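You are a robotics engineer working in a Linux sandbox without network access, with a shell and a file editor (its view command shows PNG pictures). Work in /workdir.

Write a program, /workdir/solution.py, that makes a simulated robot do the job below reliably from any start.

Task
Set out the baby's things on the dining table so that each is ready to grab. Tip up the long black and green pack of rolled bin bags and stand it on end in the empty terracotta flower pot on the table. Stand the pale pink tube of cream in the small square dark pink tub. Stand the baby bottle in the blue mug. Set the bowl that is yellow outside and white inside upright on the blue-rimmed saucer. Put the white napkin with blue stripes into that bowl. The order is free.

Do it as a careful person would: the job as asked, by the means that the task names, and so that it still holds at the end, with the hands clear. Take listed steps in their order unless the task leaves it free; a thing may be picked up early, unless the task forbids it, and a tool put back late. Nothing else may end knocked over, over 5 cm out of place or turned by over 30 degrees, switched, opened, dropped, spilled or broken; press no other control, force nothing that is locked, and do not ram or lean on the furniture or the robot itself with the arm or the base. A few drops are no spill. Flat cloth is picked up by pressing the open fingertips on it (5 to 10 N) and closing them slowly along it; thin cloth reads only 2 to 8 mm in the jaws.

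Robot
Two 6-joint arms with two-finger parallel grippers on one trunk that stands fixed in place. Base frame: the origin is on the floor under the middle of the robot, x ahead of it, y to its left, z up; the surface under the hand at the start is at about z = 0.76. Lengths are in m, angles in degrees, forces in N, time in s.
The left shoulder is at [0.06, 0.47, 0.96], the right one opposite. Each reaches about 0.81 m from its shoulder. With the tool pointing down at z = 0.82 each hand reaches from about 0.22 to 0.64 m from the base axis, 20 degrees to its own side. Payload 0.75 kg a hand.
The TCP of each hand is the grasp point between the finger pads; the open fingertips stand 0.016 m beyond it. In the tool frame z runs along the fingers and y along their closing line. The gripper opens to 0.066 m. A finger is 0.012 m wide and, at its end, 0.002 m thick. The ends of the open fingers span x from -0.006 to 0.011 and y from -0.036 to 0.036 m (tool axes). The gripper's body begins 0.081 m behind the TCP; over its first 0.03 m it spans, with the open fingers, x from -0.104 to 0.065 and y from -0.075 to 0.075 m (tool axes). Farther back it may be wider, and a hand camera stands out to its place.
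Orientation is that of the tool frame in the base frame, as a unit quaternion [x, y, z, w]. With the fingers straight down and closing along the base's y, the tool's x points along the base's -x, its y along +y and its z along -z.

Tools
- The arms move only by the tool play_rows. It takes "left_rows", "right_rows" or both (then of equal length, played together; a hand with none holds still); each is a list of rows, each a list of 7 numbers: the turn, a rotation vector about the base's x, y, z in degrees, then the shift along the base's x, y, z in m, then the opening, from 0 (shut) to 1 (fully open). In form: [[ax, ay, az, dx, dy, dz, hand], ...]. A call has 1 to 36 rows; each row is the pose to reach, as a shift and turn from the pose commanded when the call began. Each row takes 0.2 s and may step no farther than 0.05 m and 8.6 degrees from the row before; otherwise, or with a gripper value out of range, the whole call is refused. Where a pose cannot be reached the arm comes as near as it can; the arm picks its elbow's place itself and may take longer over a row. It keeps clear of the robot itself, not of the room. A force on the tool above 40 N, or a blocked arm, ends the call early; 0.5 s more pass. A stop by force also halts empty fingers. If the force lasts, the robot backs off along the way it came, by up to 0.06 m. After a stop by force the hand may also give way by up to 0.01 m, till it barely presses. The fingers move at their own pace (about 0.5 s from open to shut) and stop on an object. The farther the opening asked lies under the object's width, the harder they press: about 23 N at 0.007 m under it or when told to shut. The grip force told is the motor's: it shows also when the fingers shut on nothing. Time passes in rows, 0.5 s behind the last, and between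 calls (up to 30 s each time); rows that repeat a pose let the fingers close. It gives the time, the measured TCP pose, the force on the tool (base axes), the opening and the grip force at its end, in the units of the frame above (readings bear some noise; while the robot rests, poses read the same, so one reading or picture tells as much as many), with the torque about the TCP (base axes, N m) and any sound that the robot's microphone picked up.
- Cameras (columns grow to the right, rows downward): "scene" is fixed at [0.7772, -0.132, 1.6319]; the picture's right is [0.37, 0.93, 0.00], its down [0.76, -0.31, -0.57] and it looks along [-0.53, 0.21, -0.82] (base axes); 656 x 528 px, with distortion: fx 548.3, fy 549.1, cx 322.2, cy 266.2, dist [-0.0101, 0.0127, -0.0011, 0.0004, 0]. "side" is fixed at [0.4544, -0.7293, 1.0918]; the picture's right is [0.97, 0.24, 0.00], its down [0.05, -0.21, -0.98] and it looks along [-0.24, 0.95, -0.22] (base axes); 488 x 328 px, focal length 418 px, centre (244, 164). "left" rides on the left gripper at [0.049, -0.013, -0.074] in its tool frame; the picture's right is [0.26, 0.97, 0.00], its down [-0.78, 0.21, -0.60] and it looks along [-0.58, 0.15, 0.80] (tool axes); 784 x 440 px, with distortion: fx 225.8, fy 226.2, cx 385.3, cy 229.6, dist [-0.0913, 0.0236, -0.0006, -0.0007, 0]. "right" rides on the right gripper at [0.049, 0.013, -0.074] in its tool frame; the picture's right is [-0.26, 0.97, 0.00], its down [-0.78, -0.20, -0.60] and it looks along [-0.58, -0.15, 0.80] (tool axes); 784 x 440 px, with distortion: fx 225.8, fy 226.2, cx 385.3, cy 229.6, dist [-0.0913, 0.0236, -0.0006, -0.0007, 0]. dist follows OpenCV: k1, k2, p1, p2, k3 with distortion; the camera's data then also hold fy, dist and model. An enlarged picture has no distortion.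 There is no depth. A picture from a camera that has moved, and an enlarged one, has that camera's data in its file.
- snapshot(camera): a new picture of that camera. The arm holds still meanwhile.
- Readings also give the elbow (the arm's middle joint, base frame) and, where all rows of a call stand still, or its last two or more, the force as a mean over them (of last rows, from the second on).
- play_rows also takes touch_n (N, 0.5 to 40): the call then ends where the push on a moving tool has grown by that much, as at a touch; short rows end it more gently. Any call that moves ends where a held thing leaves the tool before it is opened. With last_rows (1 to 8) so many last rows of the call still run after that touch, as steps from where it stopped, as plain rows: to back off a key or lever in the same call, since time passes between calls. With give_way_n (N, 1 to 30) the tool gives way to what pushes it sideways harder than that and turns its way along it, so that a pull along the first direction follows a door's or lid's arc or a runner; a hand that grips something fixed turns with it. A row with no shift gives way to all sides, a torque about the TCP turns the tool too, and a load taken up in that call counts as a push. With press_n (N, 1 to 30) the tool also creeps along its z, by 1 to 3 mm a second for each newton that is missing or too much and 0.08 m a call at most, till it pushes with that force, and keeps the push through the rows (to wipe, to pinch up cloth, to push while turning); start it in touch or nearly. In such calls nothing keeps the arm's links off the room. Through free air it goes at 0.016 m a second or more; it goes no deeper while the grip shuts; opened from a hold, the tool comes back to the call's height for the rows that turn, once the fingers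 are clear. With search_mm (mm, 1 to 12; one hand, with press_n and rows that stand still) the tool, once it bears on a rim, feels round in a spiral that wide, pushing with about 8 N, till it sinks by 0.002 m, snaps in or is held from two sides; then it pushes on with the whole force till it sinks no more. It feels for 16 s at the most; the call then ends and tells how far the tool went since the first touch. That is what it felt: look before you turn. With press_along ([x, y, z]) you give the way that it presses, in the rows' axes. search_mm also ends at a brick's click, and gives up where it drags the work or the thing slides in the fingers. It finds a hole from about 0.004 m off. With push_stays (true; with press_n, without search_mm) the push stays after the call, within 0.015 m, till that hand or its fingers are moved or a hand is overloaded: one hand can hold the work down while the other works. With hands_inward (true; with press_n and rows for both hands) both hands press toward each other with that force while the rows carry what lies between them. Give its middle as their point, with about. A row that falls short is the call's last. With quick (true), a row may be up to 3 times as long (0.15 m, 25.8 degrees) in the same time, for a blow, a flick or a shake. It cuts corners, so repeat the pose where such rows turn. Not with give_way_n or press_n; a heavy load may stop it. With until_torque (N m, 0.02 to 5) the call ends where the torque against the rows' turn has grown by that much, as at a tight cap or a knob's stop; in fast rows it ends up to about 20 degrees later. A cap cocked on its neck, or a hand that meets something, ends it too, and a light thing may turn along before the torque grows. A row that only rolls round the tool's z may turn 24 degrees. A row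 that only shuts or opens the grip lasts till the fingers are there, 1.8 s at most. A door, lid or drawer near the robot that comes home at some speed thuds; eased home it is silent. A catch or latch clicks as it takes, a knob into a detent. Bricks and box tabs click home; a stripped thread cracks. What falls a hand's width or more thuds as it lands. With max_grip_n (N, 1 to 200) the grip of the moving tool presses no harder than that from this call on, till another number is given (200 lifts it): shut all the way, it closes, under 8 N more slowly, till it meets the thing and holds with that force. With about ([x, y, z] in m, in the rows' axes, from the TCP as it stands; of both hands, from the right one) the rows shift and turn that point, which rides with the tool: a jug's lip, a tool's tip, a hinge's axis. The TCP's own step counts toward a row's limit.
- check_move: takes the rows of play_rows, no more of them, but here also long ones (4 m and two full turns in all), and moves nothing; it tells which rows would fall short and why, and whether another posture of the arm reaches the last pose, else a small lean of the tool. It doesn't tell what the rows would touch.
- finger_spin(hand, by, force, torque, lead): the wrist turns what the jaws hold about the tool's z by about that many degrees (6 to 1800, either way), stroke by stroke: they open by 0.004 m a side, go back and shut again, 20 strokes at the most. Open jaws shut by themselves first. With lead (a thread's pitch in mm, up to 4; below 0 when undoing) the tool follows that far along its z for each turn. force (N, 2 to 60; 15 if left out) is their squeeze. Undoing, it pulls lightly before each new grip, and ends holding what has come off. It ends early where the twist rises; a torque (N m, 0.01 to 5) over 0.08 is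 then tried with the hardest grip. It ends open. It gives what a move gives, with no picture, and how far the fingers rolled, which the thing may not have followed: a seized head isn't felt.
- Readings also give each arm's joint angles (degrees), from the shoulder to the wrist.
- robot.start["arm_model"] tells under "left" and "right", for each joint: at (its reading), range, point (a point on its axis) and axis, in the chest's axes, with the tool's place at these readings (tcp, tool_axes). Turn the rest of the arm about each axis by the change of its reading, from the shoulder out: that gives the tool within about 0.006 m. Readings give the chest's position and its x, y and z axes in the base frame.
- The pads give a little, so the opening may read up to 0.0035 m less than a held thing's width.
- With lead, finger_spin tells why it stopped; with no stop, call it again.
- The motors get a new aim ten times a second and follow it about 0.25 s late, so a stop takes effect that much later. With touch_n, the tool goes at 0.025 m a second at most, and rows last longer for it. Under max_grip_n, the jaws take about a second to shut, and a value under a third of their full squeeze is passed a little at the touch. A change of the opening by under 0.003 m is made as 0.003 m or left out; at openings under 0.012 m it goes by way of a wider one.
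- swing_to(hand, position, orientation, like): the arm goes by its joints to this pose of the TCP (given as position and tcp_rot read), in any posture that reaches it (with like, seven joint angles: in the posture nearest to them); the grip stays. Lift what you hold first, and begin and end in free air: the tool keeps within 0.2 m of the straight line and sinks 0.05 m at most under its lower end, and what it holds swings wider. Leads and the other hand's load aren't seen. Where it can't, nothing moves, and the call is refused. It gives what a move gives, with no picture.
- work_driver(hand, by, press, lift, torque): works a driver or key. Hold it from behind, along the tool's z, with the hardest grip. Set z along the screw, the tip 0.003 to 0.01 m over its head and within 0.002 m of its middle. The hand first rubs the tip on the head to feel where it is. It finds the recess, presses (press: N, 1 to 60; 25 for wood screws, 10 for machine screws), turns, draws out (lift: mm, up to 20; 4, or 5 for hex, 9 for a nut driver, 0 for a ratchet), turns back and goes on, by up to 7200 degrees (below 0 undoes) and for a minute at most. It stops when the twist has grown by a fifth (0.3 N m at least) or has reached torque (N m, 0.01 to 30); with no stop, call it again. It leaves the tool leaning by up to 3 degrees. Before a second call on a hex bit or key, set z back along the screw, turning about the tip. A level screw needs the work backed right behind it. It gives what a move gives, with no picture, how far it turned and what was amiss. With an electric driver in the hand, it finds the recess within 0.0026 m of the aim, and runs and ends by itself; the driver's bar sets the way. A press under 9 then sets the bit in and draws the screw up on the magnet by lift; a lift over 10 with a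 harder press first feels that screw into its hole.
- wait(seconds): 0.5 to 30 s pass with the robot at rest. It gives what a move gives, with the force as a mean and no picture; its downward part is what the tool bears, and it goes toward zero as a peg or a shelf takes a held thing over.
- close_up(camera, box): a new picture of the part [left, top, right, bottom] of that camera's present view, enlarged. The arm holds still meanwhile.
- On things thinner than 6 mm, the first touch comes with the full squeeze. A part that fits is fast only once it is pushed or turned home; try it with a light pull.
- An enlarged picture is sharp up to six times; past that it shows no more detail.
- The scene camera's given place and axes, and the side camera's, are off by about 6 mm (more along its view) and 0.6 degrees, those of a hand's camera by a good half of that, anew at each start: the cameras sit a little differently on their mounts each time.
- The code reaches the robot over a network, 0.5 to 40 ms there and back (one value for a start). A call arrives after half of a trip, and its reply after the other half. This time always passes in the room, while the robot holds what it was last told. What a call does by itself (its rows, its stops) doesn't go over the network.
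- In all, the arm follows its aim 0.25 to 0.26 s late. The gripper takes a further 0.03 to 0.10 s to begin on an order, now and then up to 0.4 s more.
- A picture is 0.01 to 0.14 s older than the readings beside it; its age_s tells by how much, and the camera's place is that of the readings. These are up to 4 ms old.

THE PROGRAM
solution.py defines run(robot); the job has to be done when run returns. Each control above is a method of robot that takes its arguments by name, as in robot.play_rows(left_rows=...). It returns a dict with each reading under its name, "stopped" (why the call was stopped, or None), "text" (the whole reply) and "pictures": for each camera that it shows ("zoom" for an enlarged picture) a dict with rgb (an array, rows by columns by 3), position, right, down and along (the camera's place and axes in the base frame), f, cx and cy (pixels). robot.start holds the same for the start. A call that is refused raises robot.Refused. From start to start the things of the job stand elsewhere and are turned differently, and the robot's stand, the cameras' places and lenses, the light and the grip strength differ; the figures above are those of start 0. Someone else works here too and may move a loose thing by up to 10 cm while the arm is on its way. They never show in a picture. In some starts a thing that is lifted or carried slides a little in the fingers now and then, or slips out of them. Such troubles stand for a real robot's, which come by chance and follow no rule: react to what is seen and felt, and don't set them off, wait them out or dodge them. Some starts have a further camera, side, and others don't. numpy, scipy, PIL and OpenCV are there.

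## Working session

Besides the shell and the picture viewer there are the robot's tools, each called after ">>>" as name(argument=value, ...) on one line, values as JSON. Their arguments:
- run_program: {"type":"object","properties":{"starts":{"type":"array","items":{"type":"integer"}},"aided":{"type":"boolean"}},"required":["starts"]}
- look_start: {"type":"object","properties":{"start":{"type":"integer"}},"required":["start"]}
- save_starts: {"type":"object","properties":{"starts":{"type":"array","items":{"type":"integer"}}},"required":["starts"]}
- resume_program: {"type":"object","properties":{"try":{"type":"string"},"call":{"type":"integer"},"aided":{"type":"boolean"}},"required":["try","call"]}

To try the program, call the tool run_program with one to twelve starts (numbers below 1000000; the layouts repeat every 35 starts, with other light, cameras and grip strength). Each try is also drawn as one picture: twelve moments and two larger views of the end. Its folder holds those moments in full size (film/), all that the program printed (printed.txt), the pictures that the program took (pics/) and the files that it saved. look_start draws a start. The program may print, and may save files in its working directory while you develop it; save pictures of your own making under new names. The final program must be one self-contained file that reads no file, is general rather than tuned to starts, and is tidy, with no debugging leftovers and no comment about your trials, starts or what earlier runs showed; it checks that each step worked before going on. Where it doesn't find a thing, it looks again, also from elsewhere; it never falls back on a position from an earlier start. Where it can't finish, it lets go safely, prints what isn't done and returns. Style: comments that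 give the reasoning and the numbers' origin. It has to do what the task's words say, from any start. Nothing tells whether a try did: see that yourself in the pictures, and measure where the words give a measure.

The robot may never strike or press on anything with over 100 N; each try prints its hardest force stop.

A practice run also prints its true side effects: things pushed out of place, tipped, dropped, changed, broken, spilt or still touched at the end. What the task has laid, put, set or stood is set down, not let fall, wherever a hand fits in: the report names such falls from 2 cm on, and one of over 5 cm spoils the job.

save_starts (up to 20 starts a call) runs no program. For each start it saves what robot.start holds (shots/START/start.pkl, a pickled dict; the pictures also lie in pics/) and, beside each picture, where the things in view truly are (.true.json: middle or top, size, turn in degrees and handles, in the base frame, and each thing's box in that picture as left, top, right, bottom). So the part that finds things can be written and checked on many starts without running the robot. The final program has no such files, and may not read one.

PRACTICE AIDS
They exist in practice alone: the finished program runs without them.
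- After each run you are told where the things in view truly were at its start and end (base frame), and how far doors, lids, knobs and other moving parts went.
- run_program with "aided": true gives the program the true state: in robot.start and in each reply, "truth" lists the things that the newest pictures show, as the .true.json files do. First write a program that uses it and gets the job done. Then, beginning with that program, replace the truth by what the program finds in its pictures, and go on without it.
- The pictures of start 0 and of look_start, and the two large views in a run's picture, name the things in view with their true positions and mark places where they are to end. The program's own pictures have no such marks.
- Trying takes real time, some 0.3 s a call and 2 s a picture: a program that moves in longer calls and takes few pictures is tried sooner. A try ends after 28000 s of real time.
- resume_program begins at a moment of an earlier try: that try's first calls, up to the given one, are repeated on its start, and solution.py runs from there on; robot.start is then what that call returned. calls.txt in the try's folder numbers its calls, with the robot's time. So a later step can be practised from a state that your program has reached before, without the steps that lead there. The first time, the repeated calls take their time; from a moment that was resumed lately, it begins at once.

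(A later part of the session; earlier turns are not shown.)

```bash
cd /workdir && cat src/e_world.py; cat dev/debug.py; cat dev/L.py; ls dev
```

```text
# ------------------------------------------------------------ what is where

# Things in the order in which they are sought: those of a colour of their own first.
PLAIN, OTHERS = ["pot", "tub", "tissue box", "mug", "tube", "bottle"], ["saucer", "bowl", "pack"]
# How far from the middle of its holder's opening (m) and how far from upright (degrees) a thing can be when it is in.
PLAY = {"tube": (0.04, 35), "bottle": (0.02, 16), "pack": (0.045, 21), "bowl": (0.014, 9)}
FOUND, SURE = 0.33, 0.62        # merits; wrong places stay under the first, clear views reach the second


def swung(thing):
    """Poses that a held thing can take by swinging about the closing line and sliding down."""
    swing, slide = grid(np.arange(-60, 61, 5), [0, 0.008, 0.016, 0.024])
    poses = thing.carrier.pose * Pose(R=turn("y", swing)) * thing.place
    return poses.backed(slide * np.sign(thing.pose.R[2, 2]))


def in_holder(name, holder):
    """Poses of a thing that stands or leans in its holder, whichever way it is turned."""
    lean, toward, yaw = grid({"pack": [0, 10, 20], "tube": [0, 15], "bottle": [0, 6], "bowl": [0]}[name],
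                             np.arange(0, 360, 45), np.arange(0, SYMMETRY.get(name, 1), 30))
    keep = (lean > 0) | (toward == 0)
    return (holder.pose * Pose(JOBS[name][1] * UP, turn("z", toward) @ turn("y", lean) @ turn("z", yaw - toward)))[keep]


class World:
    """The poses of all things, cameras and hands, kept up to date from pictures."""

    def __init__(self, robot):
        self.robot, self.things, self.views = robot, {}, []
        self.moves = 0          # counts the times that a thing turned out to be elsewhere
        self.lost = {}          # things as they were when they slipped from the hand or from sight
        self.table, self.napkin_stowed = None, False
        pictures = robot.start["pictures"]
        self.arms = {side: Arm(robot, side) for side in SHOULDER}
        self.cameras = [Body(camera_pose(pictures[name]), name) for name in ("scene", "side") if name in pictures]
        # The task sheet's figures for the cameras; for the joints, what adds up to its 2 to 6 degrees.
        self.doubt = Doubt({camera: np.diag(np.r_[np.radians([0.6] * 3), 0.005, 0.005, 0.01] ** 2) for camera in self.cameras})
        for arm in self.arms.values():
            self.doubt.reset(arm, np.diag(np.radians([1.5, 2, 2.5, 3, 3.5, 2.5]) ** 2))

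    def all(self, *but):
        return [thing for name, thing in self.things.items() if name not in but]

    def missing(self):
        return [name for name in PLAIN + OTHERS if name not in self.things]

    def lose(self, name):
        self.lost[name] = self.things.pop(name)
        self.lost[name].hand_to(None)

    def undone(self):
        return [name for name in JOBS if not self.seated(name)] + ["napkin"] * (not self.napkin_stowed)

    def view(self, body):
        picture = self.robot.snapshot(camera=body.name)["pictures"][body.name]
        view = View(picture, body, body.mount if isinstance(body, Arm) else Pose())
        for arm in self.arms.values():
            for points in map(arm.pose.apply, fingers(arm.width)) if arm is body else arm.pieces():
                view.cover(points, 7 if arm is body else 3)
        return view

    def survey(self):
        """The first look: find what is plain to see from above, then line up each further camera on that."""
        views = self.views = [self.view(body) for body in self.cameras + list(self.arms.values())]
        for name in PLAIN:
            self.seek(name, views[:1])
        for count in range(2, len(views) + 1):
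            newest = views[count - 1]
            fit(views[:count], self.all(), self.all(), self.doubt, (20, 12, 6), {newest.body: aim(newest, self.all())})
        for arm in self.arms.values():
            arm.travelled = np.zeros(6)
        self.review(PLAIN)
        # The table surely reaches from its middle as far as the things on it.
        spots = np.vstack([box((350, 450), (0, 200), (0,))] + [thing.pose.apply(SKINS[thing.name]) for thing in self.all()])
        self.table = Part(np.vstack([spots * [1, 1, 0], spots * [1, 1, 0] + 2 * UP]))

    def look(self, arm, *watched):
        """Correct all poses from new pictures of the fixed cameras and of this hand's.

        The watched things are those that the hand is about to meet: they are checked more strictly."""
        for each in self.arms.values():     # the joints' offsets change with the posture
            self.doubt.widen(each, np.diag((np.radians(0.1) + 0.025 * np.minimum(each.travelled, 0.8)) ** 2))
            each.travelled = np.zeros(6)
        for thing in self.all():
            self.doubt.widen(thing, thing.leeway(3 if thing.carrier is arm or thing.name in watched else 0.7))
        self.views = [self.view(body) for body in self.cameras + [arm]]
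        fit(self.views, self.all(), self.all(), self.doubt, (22, 14, 8, 4, 2))
        self.review(watched)

    def review(self, watched):
        """Seek anew what is still missing, or does not show where it should."""
        changed = False
        for name in PLAIN + OTHERS:
            if name in self.things:
                shown = np.array([support([view], self.things[name], self.all()) for view in self.views])
                share, total = shown[shown[:, 1] > 5].T
                if not len(share) or (np.average(share, weights=total) > 0.6 if name in watched else share.max() > 0.45):
                    continue
            changed |= self.seek(name, self.views)
        if changed:
            fit(self.views, self.all(), self.all(), self.doubt, (10, 5, 2))

    def whereabouts(self, name, views):
        """The ways in which a thing can be placed, the likeliest first: each a carrier and some poses."""
        thing, holder = self.things.get(name), self.things.get(JOBS[name][0]) if name in JOBS else None
        if thing and isinstance(thing.carrier, Arm):
            yield thing.carrier, [rough_fit(name, swung(thing)[part::4], np.zeros((1, 3)), views)[1] for part in range(4)]
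            return
        if thing:
            yield thing.carrier, [thing.pose]
        last = thing or self.lost.get(name)
        if holder and last:
            yield holder, [rough_fit(name, in_holder(name, holder), square(0.02), views)[1]]
        # A holder that has been filled was seen from close by, and cannot be far from there.
        filled = thing and any(other.carrier is thing for other in self.all())
        for near in ([middle(last)] if last else []) + ([] if filled else [None]):
            for lying in [name == "pack"] + [True] * (name in ("tube", "bottle") and len(views) > 1):
                yield None, on_table(name, views, lying, near)

    def seek(self, name, views):
        """Search for a thing, and take it to be where it fits clearly better than at its old place."""
        thing, others, found = self.things.get(name), self.all(name), None
        score = max(FOUND, merit(views, thing, self.all()) + 0.06) if thing else FOUND
        # What was put in its holder and still shows its colour there is given up only for a clear sight of it elsewhere.
        settled = thing and thing.carrier and not absent(views, thing, self.all())
        for carrier, poses in self.whereabouts(name, views):
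            fits, candidate = best_of(name, poses, carrier, views, others, max(score, SURE if settled and not carrier else 0))
            if candidate:
                score, found = fits, candidate
            if found and score > SURE:
                break
        if found:
            last = thing or self.lost.get(name)
            # The tube's two ends look alike; but it topples away from its foot, and the way that it leant.
            if name == "tube" and found.lying and last:
                if found.pose.R[:, 2] @ (last.pose.apply(HEIGHT[name] * UP) + middle(found) - 2 * last.pose.p) < 0:
                    found.place = found.place * end_for_end(name)
            thing = self.things.setdefault(name, found)
            self.moves += thing is found or apart(thing.pose, found.pose) > 0.01
            thing.carrier, thing.place = found.carrier, found.place
            self.doubt.reset(thing, thing.leeway(6 if thing.carrier else 25))
        return found is not None

    def lose_doubtful(self):
        """Give up the places that the newest pictures contradict, so that those things are sought from elsewhere."""
        for thing in self.all(*[each.carrier.name for each in self.all() if each.carrier]):
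            share, total = support(self.views, thing, self.all())
            if total > 20 and share < (0.3 if absent(self.views, thing, self.all()) else 0.12):
                self.lose(thing.name)

    def seated(self, name):
        """Whether the thing stands in (or on) its holder: foot down, near the middle, and steep enough."""
        holder, height, _ = JOBS[name]
        if name not in self.things or holder not in self.things or isinstance(self.things[name].carrier, Arm):
            return False
        foot = self.things[holder].pose.inv() * min(footings(self.things[name]), key=lambda end: end.p[2])
        off, lean = PLAY[name]
        at_rim = foot.apply((HEIGHT[holder] - height) * UP)
        return np.hypot(*at_rim[:2]) < off and foot.p[2] < height + 0.018 and foot.R[2, 2] > np.cos(np.radians(lean))

    def stripes(self, height, hidden_by):
        """Points of a level plane where the newest pictures show thin blue lines on white."""
        points = np.stack(np.meshgrid(np.arange(0.19, 0.72, 0.002), np.arange(-0.3, 0.6, 0.002), height), -1)[:, :, 0]
        found = np.zeros(points.shape[:2], bool)
        for view in (view for view in self.views if view.steep):
            masked = copy.copy(view)
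            masked.free = view.free.copy()
            for thing in hidden_by:
                for part in SHAPES[thing.name]:
                    masked.cover(thing.pose.apply(part.points), 3)
            uv = view.project(points)
            tone = sample(view.tone, uv)
            # A stripe is 5 mm wide and lowers both colour ratios; the tablecloth's green stitches only the first.
            ground = cv2.morphologyEx(tone[..., :2], cv2.MORPH_CLOSE, np.ones((8, 8)))
            white = (abs(ground - [0.04, 0.0]) < [0.12, 0.16]).all(2) & (tone[..., 2] > -1.1)
            line = white & (ground - tone[..., :2] > [0.07, 0.035]).all(2) & (tone[..., :2].max(2) < 0)
            line &= sample(masked.free, uv) > 0.99
            _, pieces, sizes, _ = cv2.connectedComponentsWithStats(line.astype(np.uint8))
            found |= line & (sizes[pieces, cv2.CC_STAT_AREA] >= 20)
        return points, found

    def napkin(self):
        """Points all over the napkin where it lies on the table; none if it is not seen there."""
        points, found = self.stripes(TABLE + 0.004, self.all())
        cloth = cv2.morphologyEx(found.astype(np.uint8), cv2.MORPH_CLOSE, np.ones((21, 21)))    # stripes are 31 mm apart
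        count, patches = cv2.connectedComponents(cv2.morphologyEx(cloth, cv2.MORPH_OPEN, np.ones((7, 7))))
        sizes = np.bincount(patches[found & (patches > 0)], minlength=count)
        return points[(patches == sizes.argmax()) & (sizes.max() > 100)]        # one stripe covers about 130 cells

    def napkin_at_bowl(self):
        """From the hand's picture of the bowl from above: the share of its opening that shows stripes, and the
        cloth that lies out over the rim, as level offsets from the middle, each times the area that it stands for."""
        view = self.views[-1]
        angle, radius = np.meshgrid(np.radians(np.arange(0, 360, 3)), np.arange(0.01, 0.11, 0.001))
        outward = np.stack([np.cos(angle), np.sin(angle), 0 * angle], -1)
        uv = view.project(self.things["bowl"].pose.p + HEIGHT["bowl"] * UP + radius[..., None] * outward)
        seen = sample(view.free, uv) > 0.99
        stripes = seen & (sample(view.like("stripe"), uv) > 0.5)
        # The yellow rim parts the white inside from the tablecloth's pale border, except where cloth covers it.
        pale = seen & (sample(view.like("napkin"), uv) > 0.5) & (cv2.dilate(stripes.astype(np.uint8), np.ones((33, 11))) > 0)
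        over = np.minimum.accumulate(pale | (radius < 0.06)) & (radius > 0.067)
        area = radius * np.radians(3) * 0.001
        return np.average(stripes[radius < 0.06], weights=area[radius < 0.06]), (outward * area[..., None])[over]


# ======================= development wrapper (not part of the final program)
import pickle as _pk, traceback as _tb, time as _time
np.set_printoptions(precision=1, suppress=True, linewidth=200)
_NAMES={'roll of bin bags':'pack','flower pot':'pot','hand cream tube':'tube','sponge caddy':'tub','baby bottle':'bottle','tea mug':'mug','breakfast bowl':'bowl','saucer':'saucer','tissue box':'tissue box','napkin':'napkin'}
_L=open('log.txt','w',buffering=1); _D={'truth':{}, 'n':0, 't':0, 'moves':[], 'looks':0, 'calls':0}
def _log(*a): print('%5.1f #%d'%(_D['t'],_D['calls']),*a,file=_L)
class _Spy:
    def __init__(s,r): s.r=r; s.start=r.start; s.Refused=r.Refused; s._t(r.start)
    def _t(s,o):
        _D['t']=o.get('t',_D['t'])
        for t in o.get('truth',[]) or []:
            if t['name'] in _NAMES: _D['truth'][_NAMES[t['name']]]=dict(t,n=_D['looks'])
    def __getattr__(s,k):
        f=getattr(s.r,k)
        def g(**kw):
            _D['calls']+=1; t0=_time.time(); o=f(**kw); s._t(o); _D.setdefault('real',{}).setdefault(k+kw.get('camera',''),[]).append(_time.time()-t0)
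            if k=='play_rows' and (o['stopped'] or any('short' in x or 'reach' in x for x in o) or 'sound' in o['text'].lower() or 0): _log('REPLY',[(x,o[x]) for x in o if 'reach' in x],o['text'].replace('\n',' | ')[:(900 if 'press_n' in kw else 330)])
            return o
        return g
def _mid(t): return t.pose.apply(np.array([0,0,HEIGHT[t.name]/2]))
def _draw(view,things):
    im=np.clip(view.rgb[...,::-1]*(0.6+0.4*view.free[...,None]),0,255).astype(np.uint8).copy()
    for t in traces([view],things,things):
        off,fits=t.match(3)
        for u,o,f,sc in zip(t.uv,off,fits,t.scale):
            cv2.circle(im,tuple((u*16).astype(int).tolist()),16,(0,255,0) if f>.3 and abs(o)<1.3+.8*sc else (0,0,255),-1,cv2.LINE_AA,4)
    return im
_look=World.look
def _look2(self,arm,*a,**k):
    _D['looks']+=1; before=arm.pose; st={n:(t.pose,t.carrier and t.carrier.name) for n,t in self.things.items()}
    _look(self,arm,*a,**k); views=self.views
    s=before.step_to(arm.pose); txt=''
    ref=[]
    for n,t in self.things.items():
        T=_D['truth'].get(n)
        if T and 'centre' in T and T['n']==_D['looks']:
            c=np.array(T['centre'],float)
            if n=='mug': c[:2]-=.0143*np.array([np.cos(np.radians(T['yaw'])),np.sin(np.radians(T['yaw']))])
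            ref.append((n,_mid(t)-c,T))
    m=np.median([r[1] for r in ref],0)*[1,1,0] if ref else 0
    for n,e,T in ref:
        t=self.things[n]
        if t.carrier or np.linalg.norm((e-m)[:2])>.003: txt+=' | %s%s err %s tilt %.0f/%s z %.3f'%(n,'*' if t.carrier else '',(e-m)*1000,np.degrees(np.arccos(min(1,abs(t.pose.R[2,2])))),T.get('tilt'),T['centre'][2])
    for n,t in self.things.items():
        if t.carrier: txt+=' sup %s %.2f/%d'%((n,)+support(views,t,self.all()))
    _log('look',_D['looks'],arm.name,'hand by',np.degrees(s[:3]),s[3:]*1000,'shift',np.round(m*1000,0),txt)
    ims=[_draw(v,self.all()) for v in views]; H=max(i.shape[0] for i in ims)
    cv2.imwrite('look%03d.jpg'%_D['looks'],np.hstack([np.pad(i,((0,H-i.shape[0]),(0,0),(0,0))) for i in ims]),[1,80])
World.look=_look2
_survey=World.survey
def _survey2(self):
    _survey(self); views=self.views
    _log('survey',' '.join('%s %.2f'%(n,merit(views,t,self.all())) for n,t in self.things.items()),'MISSING' if self.missing() else '',self.missing() or '')
    ims=[_draw(v,self.all()) for v in views]; H=max(i.shape[0] for i in ims)
    cv2.imwrite('look000.jpg',np.hstack([np.pad(i,((0,H-i.shape[0]),(0,0),(0,0))) for i in ims]),[1,80])
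World.survey=_survey2
_seek=World.seek
def _seek2(self,name,views):
    old=self.things.get(name); m=old and merit(views,old,self.all()); old=old and _mid(old); t0=_time.process_time(); r=_seek(self,name,views)
    if old is not None: _log('seek',name,'%.2f'%m,'%.1fs'%(_time.process_time()-t0),*(('->%.2f'%merit(views,self.things[name],self.all()),'by',(_mid(self.things[name])-old)*1000,'tilt %.0f'%np.degrees(np.arccos(min(1,abs(self.things[name].pose.R[2,2]))))) if r else ('kept',)))
    elif not r or _D['looks']: _log('seek',name,'found' if r else 'not found',r and _mid(self.things[name])*1000)
    return r
World.seek=_seek2
_follow=Arm.follow
def _follow2(self,path,pace,*a,**k):
    q0,l0=self.q.copy(),self.lead.copy()
    try: return _follow(self,path,pace,*a,**k)
    finally:
        s=path[-1].step_to(self.pose); want=joints(path[-1],self.name)-self.offset
        _D['moves'].append((self.name,q0,l0,want,self.lead.copy(),self.q.copy(),self.width))
        _log('  move',self.name,'to',path[-1].p*1000,'tilt %.0f'%np.degrees(np.arccos(-path[-1].R[2,2].clip(-1,1))),'len %.0f'%(1000*np.linalg.norm(np.diff(path.p,axis=0),axis=1).sum()),'top %.0f'%(1000*path.p[:,2].max()),'err',np.degrees(s[:3]),s[3:]*1000,'w %.1f'%(self.width*1000))
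Arm.follow=_follow2
_sw=Arm.set_width
def _sw2(self,width,*a,**k):
    p=self.pose; r=_sw(self,width,*a,**k); _log('  width %.0f -> %.1f'%(width*1000,self.width*1000),'force',r[self.name+'_grasp_force'],'hand moved',(self.pose.p-p.p)*1000); return r
Arm.set_width=_sw2
_pm=plan_move
def plan_move(thing,*a,**k):
    p=_pm(thing,*a,**k); _log('PLAN',thing.name,p.side,'cost %.1f'%p.cost,p.side and (p.grasp(thing).R[:,2]*100,p.taken.p*1000,p.held.R[:,2]*100,p.width)); return p
_pr=plan_route
def plan_route(*a,**k):
    r=_pr(*a,**k)
    if r[0]>15: _log('  route cost %.1f'%r[0])
    return r
_nab=World.napkin_at_bowl
def _nab2(self):
    r=_nab(self); _log('BOWL share %.3f out %.1f cm2'%(r[0],1e4*np.linalg.norm(r[1],axis=1).sum()),r[1].sum(0)*1e4,'table',len(self.napkin()),_D['truth'].get('napkin',{}).get('corners')); return r
World.napkin_at_bowl=_nab2
_ho=hand_over
def hand_over(*a):
    r=_ho(*a); _log('  hand_over',r.p*1000,'closing',r.R[:,1]); return r
_play=Arm.play
def _play2(self,*a,**k):
    r=_play(self,*a,**k)
    if 'press_n' in k: _log('  press',self.pose.p*1000,'w %.1f'%(self.width*1000),r[self.name+'_wrist_force'])
    return r
Arm.play=_play2
_print=print
def print(*a,**k):
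    _print(*a,**k)
    if 'file' not in k: _log('PRINT',*a)
_run=run
def run(robot):
    t0=_time.time()
    try: _run(_Spy(robot))
    except Exception: _log(_tb.format_exc()); print(_tb.format_exc()[-600:])
    _pk.dump(_D,open('dbg.pkl','wb')); _log('END real %.0f s'%(_time.time()-t0),{k:(len(v),round(sum(v))) for k,v in _D.get('real',{}).items()})
_tm=true_mount
def true_mount(pictures,mount):
    m,s=_tm(pictures,mount); _log('MOUNT',len(pictures),(m.p-mount.p)*1000,'%.2f'%s); return m,s
_st=seen_through
def seen_through(views,thing,others):
    hits=total=0
    for o in others:
        if np.linalg.norm(o.pose.p-thing.pose.p)<.25:
            for sign,th in((1,others),(-1,others+[thing])):
                s,c=support(views,o,th); hits+=sign*s*c; total+=sign*c
    r=hits>12+.3*total
    if hits>5: _log('  THROUGH',thing.name,thing.carrier and thing.carrier.name,_mid(thing)*1000,'%.0f/%.0f'%(hits,total),r)
    return r
_review=World.review
def _review2(self,watched):
    _review(self,watched)
    for n in watched:
        if n in self.things and self.things[n].carrier and not isinstance(self.things[n].carrier,Arm): seen_through(self.views,self.things[n],self.all(n))
World.review=_review2
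#!/usr/bin/env python3
"""condensed log: L.py run [t0 t1] [-m]"""
import sys,re
a=[x for x in sys.argv[1:] if not x.startswith('-')]; t0,t1=(float(a[1]),float(a[2])) if len(a)>2 else (0,1e9)
for l in open(f'/workdir/runs/{a[0]}/log.txt'):
    l=l.rstrip()
    try: t=float(l.split()[0])
    except: print(l); continue
    if not t0<=t<=t1: continue
    if '  move' in l and '-m' not in sys.argv: continue
    if '-s' in sys.argv and (' look ' in l or ' width' in l or 'kept' in l or 'hand_over' in l): continue
    l=re.sub(r'np.float64|array','',l); l=re.sub(r'\s+',' ',l); l=re.sub(r'\[ ','[',l); l=re.sub(r'shift \[[^\]]*\]','',l)
    if '-a' not in sys.argv:
        parts=l.split(' | ')
        if ' look ' in l: l=re.sub(r'hand by \[[^\]]*\]','',parts[0])+' '.join(' | '+re.sub(r' sup.*','',p) for p in parts[1:] if any(k in p.split()[0] for k in sys.argv[1:] +[x[2:] for x in sys.argv if x.startswith('--')]) or abs(max(map(float,re.findall(r'-?[\d.]+',re.search(r'\[(.*?)\]',p)[1])),key=abs))>5)+' '+' '.join(re.findall(r'sup \w+ [\d./]+',l) if '-u' in sys.argv else [])
    print(l[:260])
L.py
P.py
col.py
debug.py
elev.py
ends.py
explore_lib.py
f1.py
f2.py
f3.py
fr.py
geo.py
h1.py
h2.py
k1.py
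kin.py
m1.py
m2.py
mc.py
n0.py
n1.py
n2.py
n3.py
n4.py
n5.py
p1.py
p2.py
p3.py
prof.py
q0.py
q1.py
q2.py
s1.py
s2.py
sheet.py
sub.py
t1.py
t2.py
t3.py
t4.py
t5.py
t6.py
t7.py
t8.py
top.py
top2.py
v1.py
w1.py
x_cal.py
x_drop.py
x_lean.py
x_nap.py
x_nap2.py
x_noside.py
x_pack.py
x_probe.py
x_rel.py
x_stretch.py
```

```bash
cd /workdir && ./build.sh && cat src/b_view.py
```

```text
1768 solution.py


# ----------------------------------------------------------------- pictures

# Colours as ranges of log(R/G), log(G/B) and log brightness, after the picture has been
# balanced so that the yellow tablecloth reads CLOTH. That takes out exposure and colour cast.
CLOTH = np.array([0.10, 0.32, 0.0])
COLOURS = {
    "crimson": [((0.7, 9), (-9, 0.05), (-9, 9))],
    "clay": [((0.40, 1.1), (0.22, 9), (-9, 0.3))],
    "white": [((-0.02, 0.14), (-0.02, 0.20), (-0.6, 9))],
    "china": [((-0.02, 0.16), (0.02, 0.23), (-1.5, 9))],
    "pink": [((0.14, 0.55), (-0.2, 0.10), (-0.8, 9))],
    "salmon": [((0.17, 0.6), (-0.02, 0.19), (-0.8, 9))],
    "green": [((-9, -0.15), (0.25, 9), (-9, 9))],
    "wrapper": [((-9, -0.1), (0.2, 9), (-9, 9)), ((-9, 0.22), (-0.3, 0.15), (-9, -0.8)), ((-9, 0.35), (-0.3, 0.33), (-9, -1.3))],
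    "black": [((-9, 0.7), (-0.5, 0.6), (-9, -0.75))],
    "blue": [((-9, -0.15), (-9, -0.45), (-9, 9))],
    "stripe": [((-0.4, -0.07), (-0.45, -0.06), (-1.3, 9))],
    "napkin": [((-0.4, 0.14), (-0.45, 0.16), (-1.1, 9))],
}
SOFT = np.array([0.05, 0.06, 0.3])      # over this much beyond its range a colour fades out


def sample(image, uv):
    flat = uv.reshape(len(uv), -1, 2).astype(np.float32)
    return cv2.remap(image, flat, None, cv2.INTER_LINEAR).reshape(uv.shape[:-1] + image.shape[2:])


class Body:
    """Something whose pose is estimated: a thing or a camera. It may ride on a carrier (a hand, a pot)."""

    def __init__(self, pose, name=None):
        self.name, self.carrier, self.place = name, None, pose

    @property
    def pose(self):
        return self.carrier.pose * self.place if self.carrier else self.place

    def hand_to(self, carrier):
        self.carrier, self.place = carrier, carrier.pose.inv() * self.pose if carrier else self.pose

    def basis(self):
        """Turn and shift, in base axes, for each of the six numbers that correct the pose."""
        return np.kron(np.eye(2), self.pose.R)

    def correct(self, step):
        self.place = self.place * Pose(step[3:], rotation(step[:3]))

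    @property
    def lying(self):
        return abs(self.pose.R[2, 2]) < 0.5

    def spread(self, degrees, mm):
        """Covariance of those six numbers, for a doubt about and along the base's axes."""
        sigma = np.r_[np.radians(degrees) * np.ones(3), np.ones(3) * mm / 1000]
        return self.basis().T @ np.diag(sigma ** 2) @ self.basis()

    def leeway(self, mm):
        """The same for a move of about `mm`, in the ways that are open to a thing where it is."""
        if isinstance(self.carrier, Arm):       # between the pads it mostly swings about the closing line
            link = np.kron(np.eye(2), self.place.R.T)
            link[3:, :3] = self.place.R.T @ np.cross(self.place.p, np.eye(3))
            sigma = mm * np.r_[np.radians([0.8, 2, 0.8]), 0.001, 0.0004, 0.001]
            return link @ np.diag(sigma ** 2) @ link.T
        if self.carrier:
            return self.spread(mm, mm)
        yaw = mm if self.lying or self.name in SYMMETRY else 0.02       # on the table it slides, turns or rolls
        roll = np.radians(mm) * (self.lying and self.name == "pack")
        return self.spread(np.array([0.02, 0.02, yaw]), np.array([mm, mm, 0.05])) + np.diag([0, 0, roll ** 2, 0, 0, 0])


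class Doubt:
    """Joint covariance of the poses of some bodies."""

    def __init__(self, spreads):
        self.columns, self.matrix = {}, np.zeros((0, 0))
        for body, spread in spreads.items():
            self.reset(body, spread)

    def reset(self, body, spread):
        if body not in self.columns:
            self.columns[body] = slice(len(self.matrix), len(self.matrix) + 6)
            self.matrix = np.pad(self.matrix, (0, 6))
        self.matrix[self.columns[body]] = self.matrix[:, self.columns[body]] = 0
        self.widen(body, spread)

    def widen(self, body, spread):
        self.matrix[self.columns[body], self.columns[body]] += spread


def camera_pose(picture):
    axes = np.array([picture["right"], picture["down"], picture["along"]], float).T
    return Pose(picture["position"], Rotation.from_matrix(axes).as_matrix())


class View:
    """One picture, taken by a camera that sits at `mount` on `body`."""

    def __init__(self, picture, body, mount=Pose()):
        self.body, self.mount = body, mount
        self.f = np.array([picture["f"], picture.get("fy", picture["f"])])
        self.centre = np.array([picture["cx"], picture["cy"]])
        self.dist = np.array(picture.get("dist", np.zeros(5)))
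        self.rgb = cv2.GaussianBlur(picture["rgb"].astype(np.float32), (0, 0), 0.7)
        self.light = cv2.GaussianBlur(picture["rgb"].astype(np.float32) ** 2, (0, 0), 0.7)
        self.free = np.pad(np.ones(np.array(self.rgb.shape[:2]) - 6, np.float32), 3)
        self.maps = {}
        r, g, b = np.log(self.rgb + 12).transpose(2, 0, 1)     # 12: keeps the grain of dark pixels small
        self.tone = np.dstack([r - g, g - b, (r + g + b) / 3])
        self.tone += (CLOTH - self.cloth_tone()).astype(np.float32)

    @property
    def pose(self):
        return self.body.pose * self.mount

    @property
    def steep(self):
        """Whether it looks down on the table; from the side, things and lines run together."""
        return self.pose.R[2, 2] < -0.45

    def cloth_tone(self):
        grid = np.stack(np.meshgrid(np.arange(0.25, 0.75, 0.01), np.arange(-0.2, 0.42, 0.01), TABLE), -1)
        tones = sample(self.tone, self.project(grid.reshape(-1, 3)))
        yellow = (abs(tones[:, 0] - 0.1) < 0.16) & (abs(tones[:, 1] - 0.37) < 0.2) & (tones[:, 2] > 4.2)
        return np.median(tones[yellow], 0) if yellow.sum() > 30 else CLOTH + [0, 0, 5.1]

    def pixels(self, local):
        """Pixels of points in the camera's frame; points behind it land far outside the picture."""
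        x, y = (np.clip(local[..., i] / np.maximum(local[..., 2], 1e-3), -4, 4) for i in (0, 1))
        k1, k2, p1, p2, k3 = self.dist
        r2 = x * x + y * y
        k = 1 + r2 * (k1 + r2 * (k2 + r2 * k3))
        k += 2 * (p1 * y + p2 * x)
        return np.stack([(x * k + p2 * r2) * self.f[0] + self.centre[0], (y * k + p1 * r2) * self.f[1] + self.centre[1]], -1)

    def project(self, points):
        return self.pixels(self.pose.local(points))

    def like(self, colour):
        """How much each pixel looks like the colour, 0 to 1. For "line": how blue and dark it is."""
        if colour not in self.maps:
            if colour == "line":
                self.maps[colour] = self.tone @ np.float32([-1, -1, -0.7])
            else:
                fits = []
                for ranges in np.array(COLOURS[colour], np.float32):
                    beyond = np.maximum(ranges[:, 0] - self.tone, self.tone - ranges[:, 1]) / SOFT
                    fits.append(np.clip(1 - np.maximum.reduce(list(beyond.transpose(2, 0, 1))), 0, 1))
                self.maps[colour] = np.max(fits, 0).astype(np.float32)
        return self.maps[colour]

    def outline(self, points, count):
        """Points along the outline of a convex set: in space, in pixels, and their outward normals."""
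        pose = self.pose
        nearness = 1 / np.linalg.norm(points - pose.p, axis=1, keepdims=True)
        rays = (points - pose.p) * nearness
        # The hull is taken as seen straight on, so that it is right also for things beside the camera.
        ahead = unit(rays.mean(0))
        across = unit(np.array([ahead[1], -ahead[0], 0]) + 1e-6)
        flat = rays @ np.c_[across, np.cross(ahead, across)] / np.maximum(rays @ ahead, 0.02)[:, None]
        loop = cv2.convexHull(flat.astype(np.float32), returnPoints=False)[:, 0]
        corners = np.c_[rays, nearness][np.r_[loop, loop[0]]]
        run = np.r_[0, np.cumsum(np.linalg.norm(np.diff(corners[:, :3], axis=0), axis=1))]
        at = ((np.arange(count) + 0.5) / count + np.array([[0], [0.002], [-0.002]])) * run[-1]
        mixed = np.stack([np.interp(at, run, column) for column in corners.T], -1)
        on = pose.p + mixed[..., :3] / mixed[..., 3:]
        uv = self.pixels(pose.local(on))
        along = (uv[1] - uv[2]) / (np.linalg.norm(uv[1] - uv[2], axis=1, keepdims=True) + 1e-9)
        return on[0], uv[0], along[:, ::-1] * [1, -1]

    def cover(self, points, margin):
        """Mark what lies behind a piece of the robot as not seen."""
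        depth = self.pose.local(points)[:, 2]
        if depth.max() > 0.02:
            forward = np.maximum(0.005 - depth, 0)[:, None] * self.pose.R[:, 2]
            polygon = np.clip(self.outline(points + forward, 300)[1], -3000, 3000).astype(np.int32)
            cv2.fillPoly(self.free, [polygon], 0)
            cv2.polylines(self.free, [polygon], True, 0, 2 * margin)

    def contrast(self, colour, uv, normal, gap):
        """How well the pixels `gap` to either side of the points fit an outline of the colour, 0 to 1."""
        image = self.like(colour)
        inside, outside = sample(image, uv - gap * normal), sample(image, uv + gap * normal)
        if colour == "line":        # the blue lines stand out by 0.1 to 0.5, by distance
            return np.clip((sample(image, uv) - np.maximum(inside, outside)) / 0.12, 0, 1)
        return np.clip(inside - outside, 0, 1)


class Trace:
    """The stretches of one part's outline that nothing hides in a view."""

    def __init__(self, view, thing, part, things):
        self.view, self.thing, self.colour = view, thing, part.colour
        eye = view.pose.p
        size = part.radius * view.f[0] / np.linalg.norm(thing.pose.apply(part.middle) - eye)
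        count = int(np.clip(1.2 * size, 24, 80))
        points, uv, normal = view.outline(thing.pose.apply(part.points), count)
        depth = view.pose.local(points)[:, 2]
        seen = (sample(view.free, uv) > 0.99) & (depth > 0.02)
        sight = (eye - points) / np.linalg.norm(eye - points, axis=1, keepdims=True)
        for other in things if seen.any() else ():
            for piece in SHAPES[other.name]:
                if piece is part or piece.planes is None:
                    continue
                if np.linalg.norm(np.cross(other.pose.apply(piece.middle) - points, sight), axis=1).min() > piece.radius + 0.003:
                    continue
                if other is not thing:
                    start, grown = points + 0.004 * sight, 0.002
                elif piece.colour == part.colour:       # no edge shows in front of the same colour either
                    start, grown = points - 0.2 * sight, -0.0005
                else:
                    start, grown = points + 0.004 * sight, -0.0005
                seen &= ~piece.blocks(other.pose.local(start), other.pose.local(eye), grown)
        self.points, self.uv, self.normal = points[seen], uv[seen], normal[seen]
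        self.weight = min(1.0, 30 / count)          # neighbouring points share their errors
        self.scale = view.f[0] / np.maximum(depth[seen], 0.05) / 1000           # pixels per mm
        self.gap = np.maximum(1.8, 2.2 * self.scale * (self.colour == "line"))[:, None, None]

    def match(self, reach):
        """For each point: pixels along its normal to the best edge within reach, and how good that is."""
        steps = np.arange(-reach - 1, reach + 1.1, 0.5)
        normal = self.normal[:, None]
        uv = self.uv[:, None] + steps[:, None] * normal
        fits = self.view.contrast(self.colour, uv, normal, self.gap) * sample(self.view.free, uv)
        if self.colour == "line":
            blue = self.view.like("line")
            peak = 2 * sample(blue, uv) - sample(blue, uv - self.gap * normal) - sample(blue, uv + self.gap * normal)
        else:
            peak = np.linalg.norm(sample(self.view.light, uv + 0.7 * normal) - sample(self.view.light, uv - 0.7 * normal), axis=2)
        # The colour says which edge it is, the steepest change says exactly where it lies.
        top = np.zeros(peak.shape, bool)
        top[:, 1:-1] = (peak[:, 1:-1] >= peak[:, 2:]) & (peak[:, 1:-1] > peak[:, :-2])
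        fits = cv2.dilate(fits, np.ones((1, 3))) * top
        best = (fits * np.maximum(peak, 0) ** 0.3 * np.exp(-0.5 * (steps / (1.2 * reach)) ** 2)).argmax(1)
        rows, best = np.arange(len(best)), np.clip(best, 1, len(steps) - 2)
        a, b, c = (peak[rows, best + k] for k in (-1, 0, 1))
        fine = np.clip((c - a) / np.maximum(2 * b - a - c, 1e-6) / 4, -0.25, 0.25)
        return steps[best] + fine, fits[rows, best]


def traces(views, wanted, things):
    found = [Trace(view, thing, part, things) for view in views for thing in wanted
             for part in SHAPES[thing.name] if part.colour]
    return [trace for trace in found if len(trace.points) > 2]


def support(views, thing, things):
    """Share of the thing's expected outline that the pictures show, and on how many points that rests."""
    hits = total = 0.0
    for trace in traces(views, [thing], things):
        offset, fits = trace.match(3)
        hits += trace.weight * (np.minimum(1.5 * fits, 1) * (abs(offset) < 1.3 + 0.8 * trace.scale)).sum()
        total += trace.weight * len(fits)
    return hits / max(total, 1), total


def absent(views, thing, things):
    """Whether the pictures show other colours where the thing should be. A missing outline alone does not
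    tell that: there is none where the black pack is seen against the black plate."""
    right = total = 0.0
    for trace in traces(views, [thing], things):
        if trace.colour != "line":
            inside = trace.uv - (1.5 + 2 * trace.scale[:, None]) * trace.normal
            right += trace.weight * sample(trace.view.like(trace.colour), inside).sum()
            total += trace.weight * len(inside)
    return right < 0.5 * total - 3


def fit(views, wanted, things, doubt, reaches, guesses=None):
    """Correct the bodies in `doubt` until the outlines of the `wanted` things lie on the edges in the pictures.

    Robust least squares, a round for each of the `reaches` (mm), with the doubt as its prior;
    the doubt shrinks by what the pictures tell."""
    prior = normal = np.linalg.inv(doubt.matrix)
    moved = np.zeros(len(prior))
    for body, step in (guesses or {}).items():
        body.correct(step)
        moved[doubt.columns[body]] = step
    for reach in reaches:
        rows, offsets, weights, widths = [], [], [], []
        for trace in traces(views, wanted, things):
            pixels = max(3, round(reach * max(np.median(trace.scale), 0.5)))
            offset, fits = trace.match(pixels)
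            slope = ((trace.view.project(trace.points + 1e-4 * np.eye(3)[:, None]) - trace.uv) * trace.normal).sum(2).T / 1e-4
            row = np.zeros((len(offset), len(prior)))
            for body, sign in ((trace.thing, 1), (trace.thing.carrier, 1), (trace.view.body, -1)):
                if body in doubt.columns:
                    lever = trace.points - body.pose.p
                    row[:, doubt.columns[body]] += sign * np.c_[np.cross(lever, slope), slope] @ body.basis()
            sigma = np.hypot(0.7, 0.7 * trace.scale)        # grain of the picture, and 0.7 mm of the shapes
            rows.append(row)
            offsets.append(offset)
            weights.append(fits * trace.weight / sigma ** 2)
            widths.append(np.maximum(sigma, pixels / 4))
        if not rows:
            break
        J, offset, weight, width = (np.concatenate(v) for v in (rows, offsets, weights, widths))
        step = np.zeros(len(prior))
        for widen in (3, 2, 1.5, 1, 1, 1):
            w = weight / (1 + ((offset - J @ step) / (widen * 1.5 * width)) ** 2) ** 2
            normal = J.T @ (w[:, None] * J) + prior
            step = np.linalg.solve(normal, J.T @ (w * offset) - prior @ moved)
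        moved += step
        for body, column in doubt.columns.items():
            body.correct(step[column])
    doubt.matrix = np.linalg.inv(normal)


def merit(views, thing, things):
    """The support, marked down where little of the thing can be seen."""
    share, total = support(views, thing, things)
    return share * total / (total + 10)


CELL = 0.005        # step of the searches


def square(half):
    """Level shifts that fill a square."""
    within = np.arange(-half, half - 1e-9, CELL)
    return np.c_[tuple(grid(within, within, [0.0]))]


def rough_fit(name, poses, offsets, views):
    """Try each of the poses with each of the offsets. Returns the best score and its pose."""
    scores = np.zeros((len(poses.p), len(offsets)))
    for view in views:
        gap = 1.5 + CELL * view.f[0] / max(np.linalg.norm(poses.p.mean(0) - view.pose.p), 0.15)
        for part in SHAPES[name]:
            if part.colour:
                points, _, normal = map(np.array, zip(*(view.outline(each, 20) for each in poses.apply(part.points))))
                uv = view.project(points[:, None] + offsets[:, None])
                scores += (view.contrast(part.colour, uv, normal[:, None], gap) * sample(view.free, uv)).sum(2)
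    pose, offset = np.unravel_index(scores.argmax(), scores.shape)
    return scores.max(), poses[pose].shifted(offsets[offset])


def on_table(name, views, lying, near=None):
    """The likeliest poses of a thing anywhere on the table, or within 0.15 m of `near`."""
    tile = 0.06
    offsets = square(tile / 2)
    key = [part for part in SHAPES[name] if part.colour not in (None, "line")][-1]
    yaws = np.arange(0, 360, 12) if lying else np.arange(0, SYMMETRY.get(name, 1), 20)
    # Outlines are only tried on the tiles where most of the views show the thing's own colour.
    tiles = np.c_[tuple(grid(np.arange(0.23, 0.76, tile), np.arange(-0.27, 0.6, tile)))]
    tiles = tiles[(tiles < [0.52, 0.35]).any(1)]        # the far left corner holds soft toys, as pink as the tube
    if near is not None:
        tiles = tiles[np.linalg.norm(tiles - near[:2], axis=1) < 0.15]
    height = TABLE + (LYING[name][1] if lying else key.middle[2])
    spots = np.c_[tiles, np.full(len(tiles), height)][:, None] + 1.5 * offsets
    shown = sum(sample(view.like(key.colour), view.project(spots)) for view in views) if len(tiles) else spots[..., 0]
    promise = np.sort(shown, axis=1)[:, -6:].mean(1)
    tiles = tiles[np.argsort(-promise)[:min((promise > 0.5).sum(), 360 // len(yaws))]]
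    peaks = [rough_fit(name, resting(name, lying, x, y, yaws), offsets, views) for x, y in tiles]
    return [pose for _, pose in sorted(peaks, key=lambda peak: -peak[0])[:4]]


def seen_through(views, thing, others):
    """Whether the pictures show outlines that the thing would hide, more than by chance. Then it is
    not there, however well it fits: from above, the empty saucer passes for a bowl."""
    hits = total = 0.0
    for other in others:
        if np.linalg.norm(other.pose.p - thing.pose.p) < 0.25:
            for sign, things in ((1, others), (-1, others + [thing])):
                share, count = support(views, other, things)
                hits, total = hits + sign * share * count, total + sign * count
    return hits > 12 + 0.3 * total


def best_of(name, poses, carrier, views, others, score):
    """Fit the thing from each of the poses. Returns the best merit and the thing as it was fitted,
    or None for the thing if no merit is over `score`."""
    best = None
    for pose in poses:
        thing = Body(pose, name)
        thing.hand_to(carrier)
        things = others + [thing]
        fit(views, [thing], things, Doubt({thing: thing.leeway(6 if carrier else 15)}), (12, 7, 4))
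        fits = merit(views, thing, things)
        if fits > score and np.prod(support([view for view in views if view.steep], thing, things)) > 6:
            if not seen_through(views, thing, others):
                score, best = fits, thing
    return score, best


def true_mount(pictures, mount):
    """How a hand's camera truly sits, from the open fingers in its pictures, and how well they fit that.

    The black fingers only show against a bright ground, so each pixel is taken from the picture where it is brightest."""
    brightest = dict(pictures[0], rgb=np.max([picture["rgb"] for picture in pictures], 0))
    hand = camera_pose(brightest) * mount.inv()
    view, tips = View(brightest, Body(hand), mount), Body(hand, "fingers")
    fit([view], [tips], [tips], Doubt({tips: tips.spread(0.35, 3.5)}), (8, 5, 3, 2, 1))
    return tips.pose.inv() * view.pose, support([view], tips, [tips])[0]


def aim(view, things):
    """First guess for a camera that is far off: the correction that turns it, by up to 9 degrees
    about each axis, so that the outlines fit best."""
    found, pose = traces([view], things, things), view.body.pose
    best = np.zeros(3)
    for degrees, gap in ((np.arange(-9, 9.1, 1.5), 5), (np.arange(-1.5, 1.6, 0.5), 2.5)):
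        turns = best + np.radians(np.stack(np.meshgrid(degrees, degrees, degrees[::2]), -1).reshape(-1, 3)) @ pose.R.T
        score = -0.05 * (np.degrees(turns) ** 2).sum(1)
        for trace in found:
            uv = view.project(Pose(pose.p, rotation(-turns)).apply(trace.points - pose.p))
            score += trace.weight * (view.contrast(trace.colour, uv, trace.normal, gap) * sample(view.free, uv)).sum(1)
        best = turns[score.argmax()]
    return np.linalg.solve(view.body.basis(), np.r_[best, 0, 0, 0])
```

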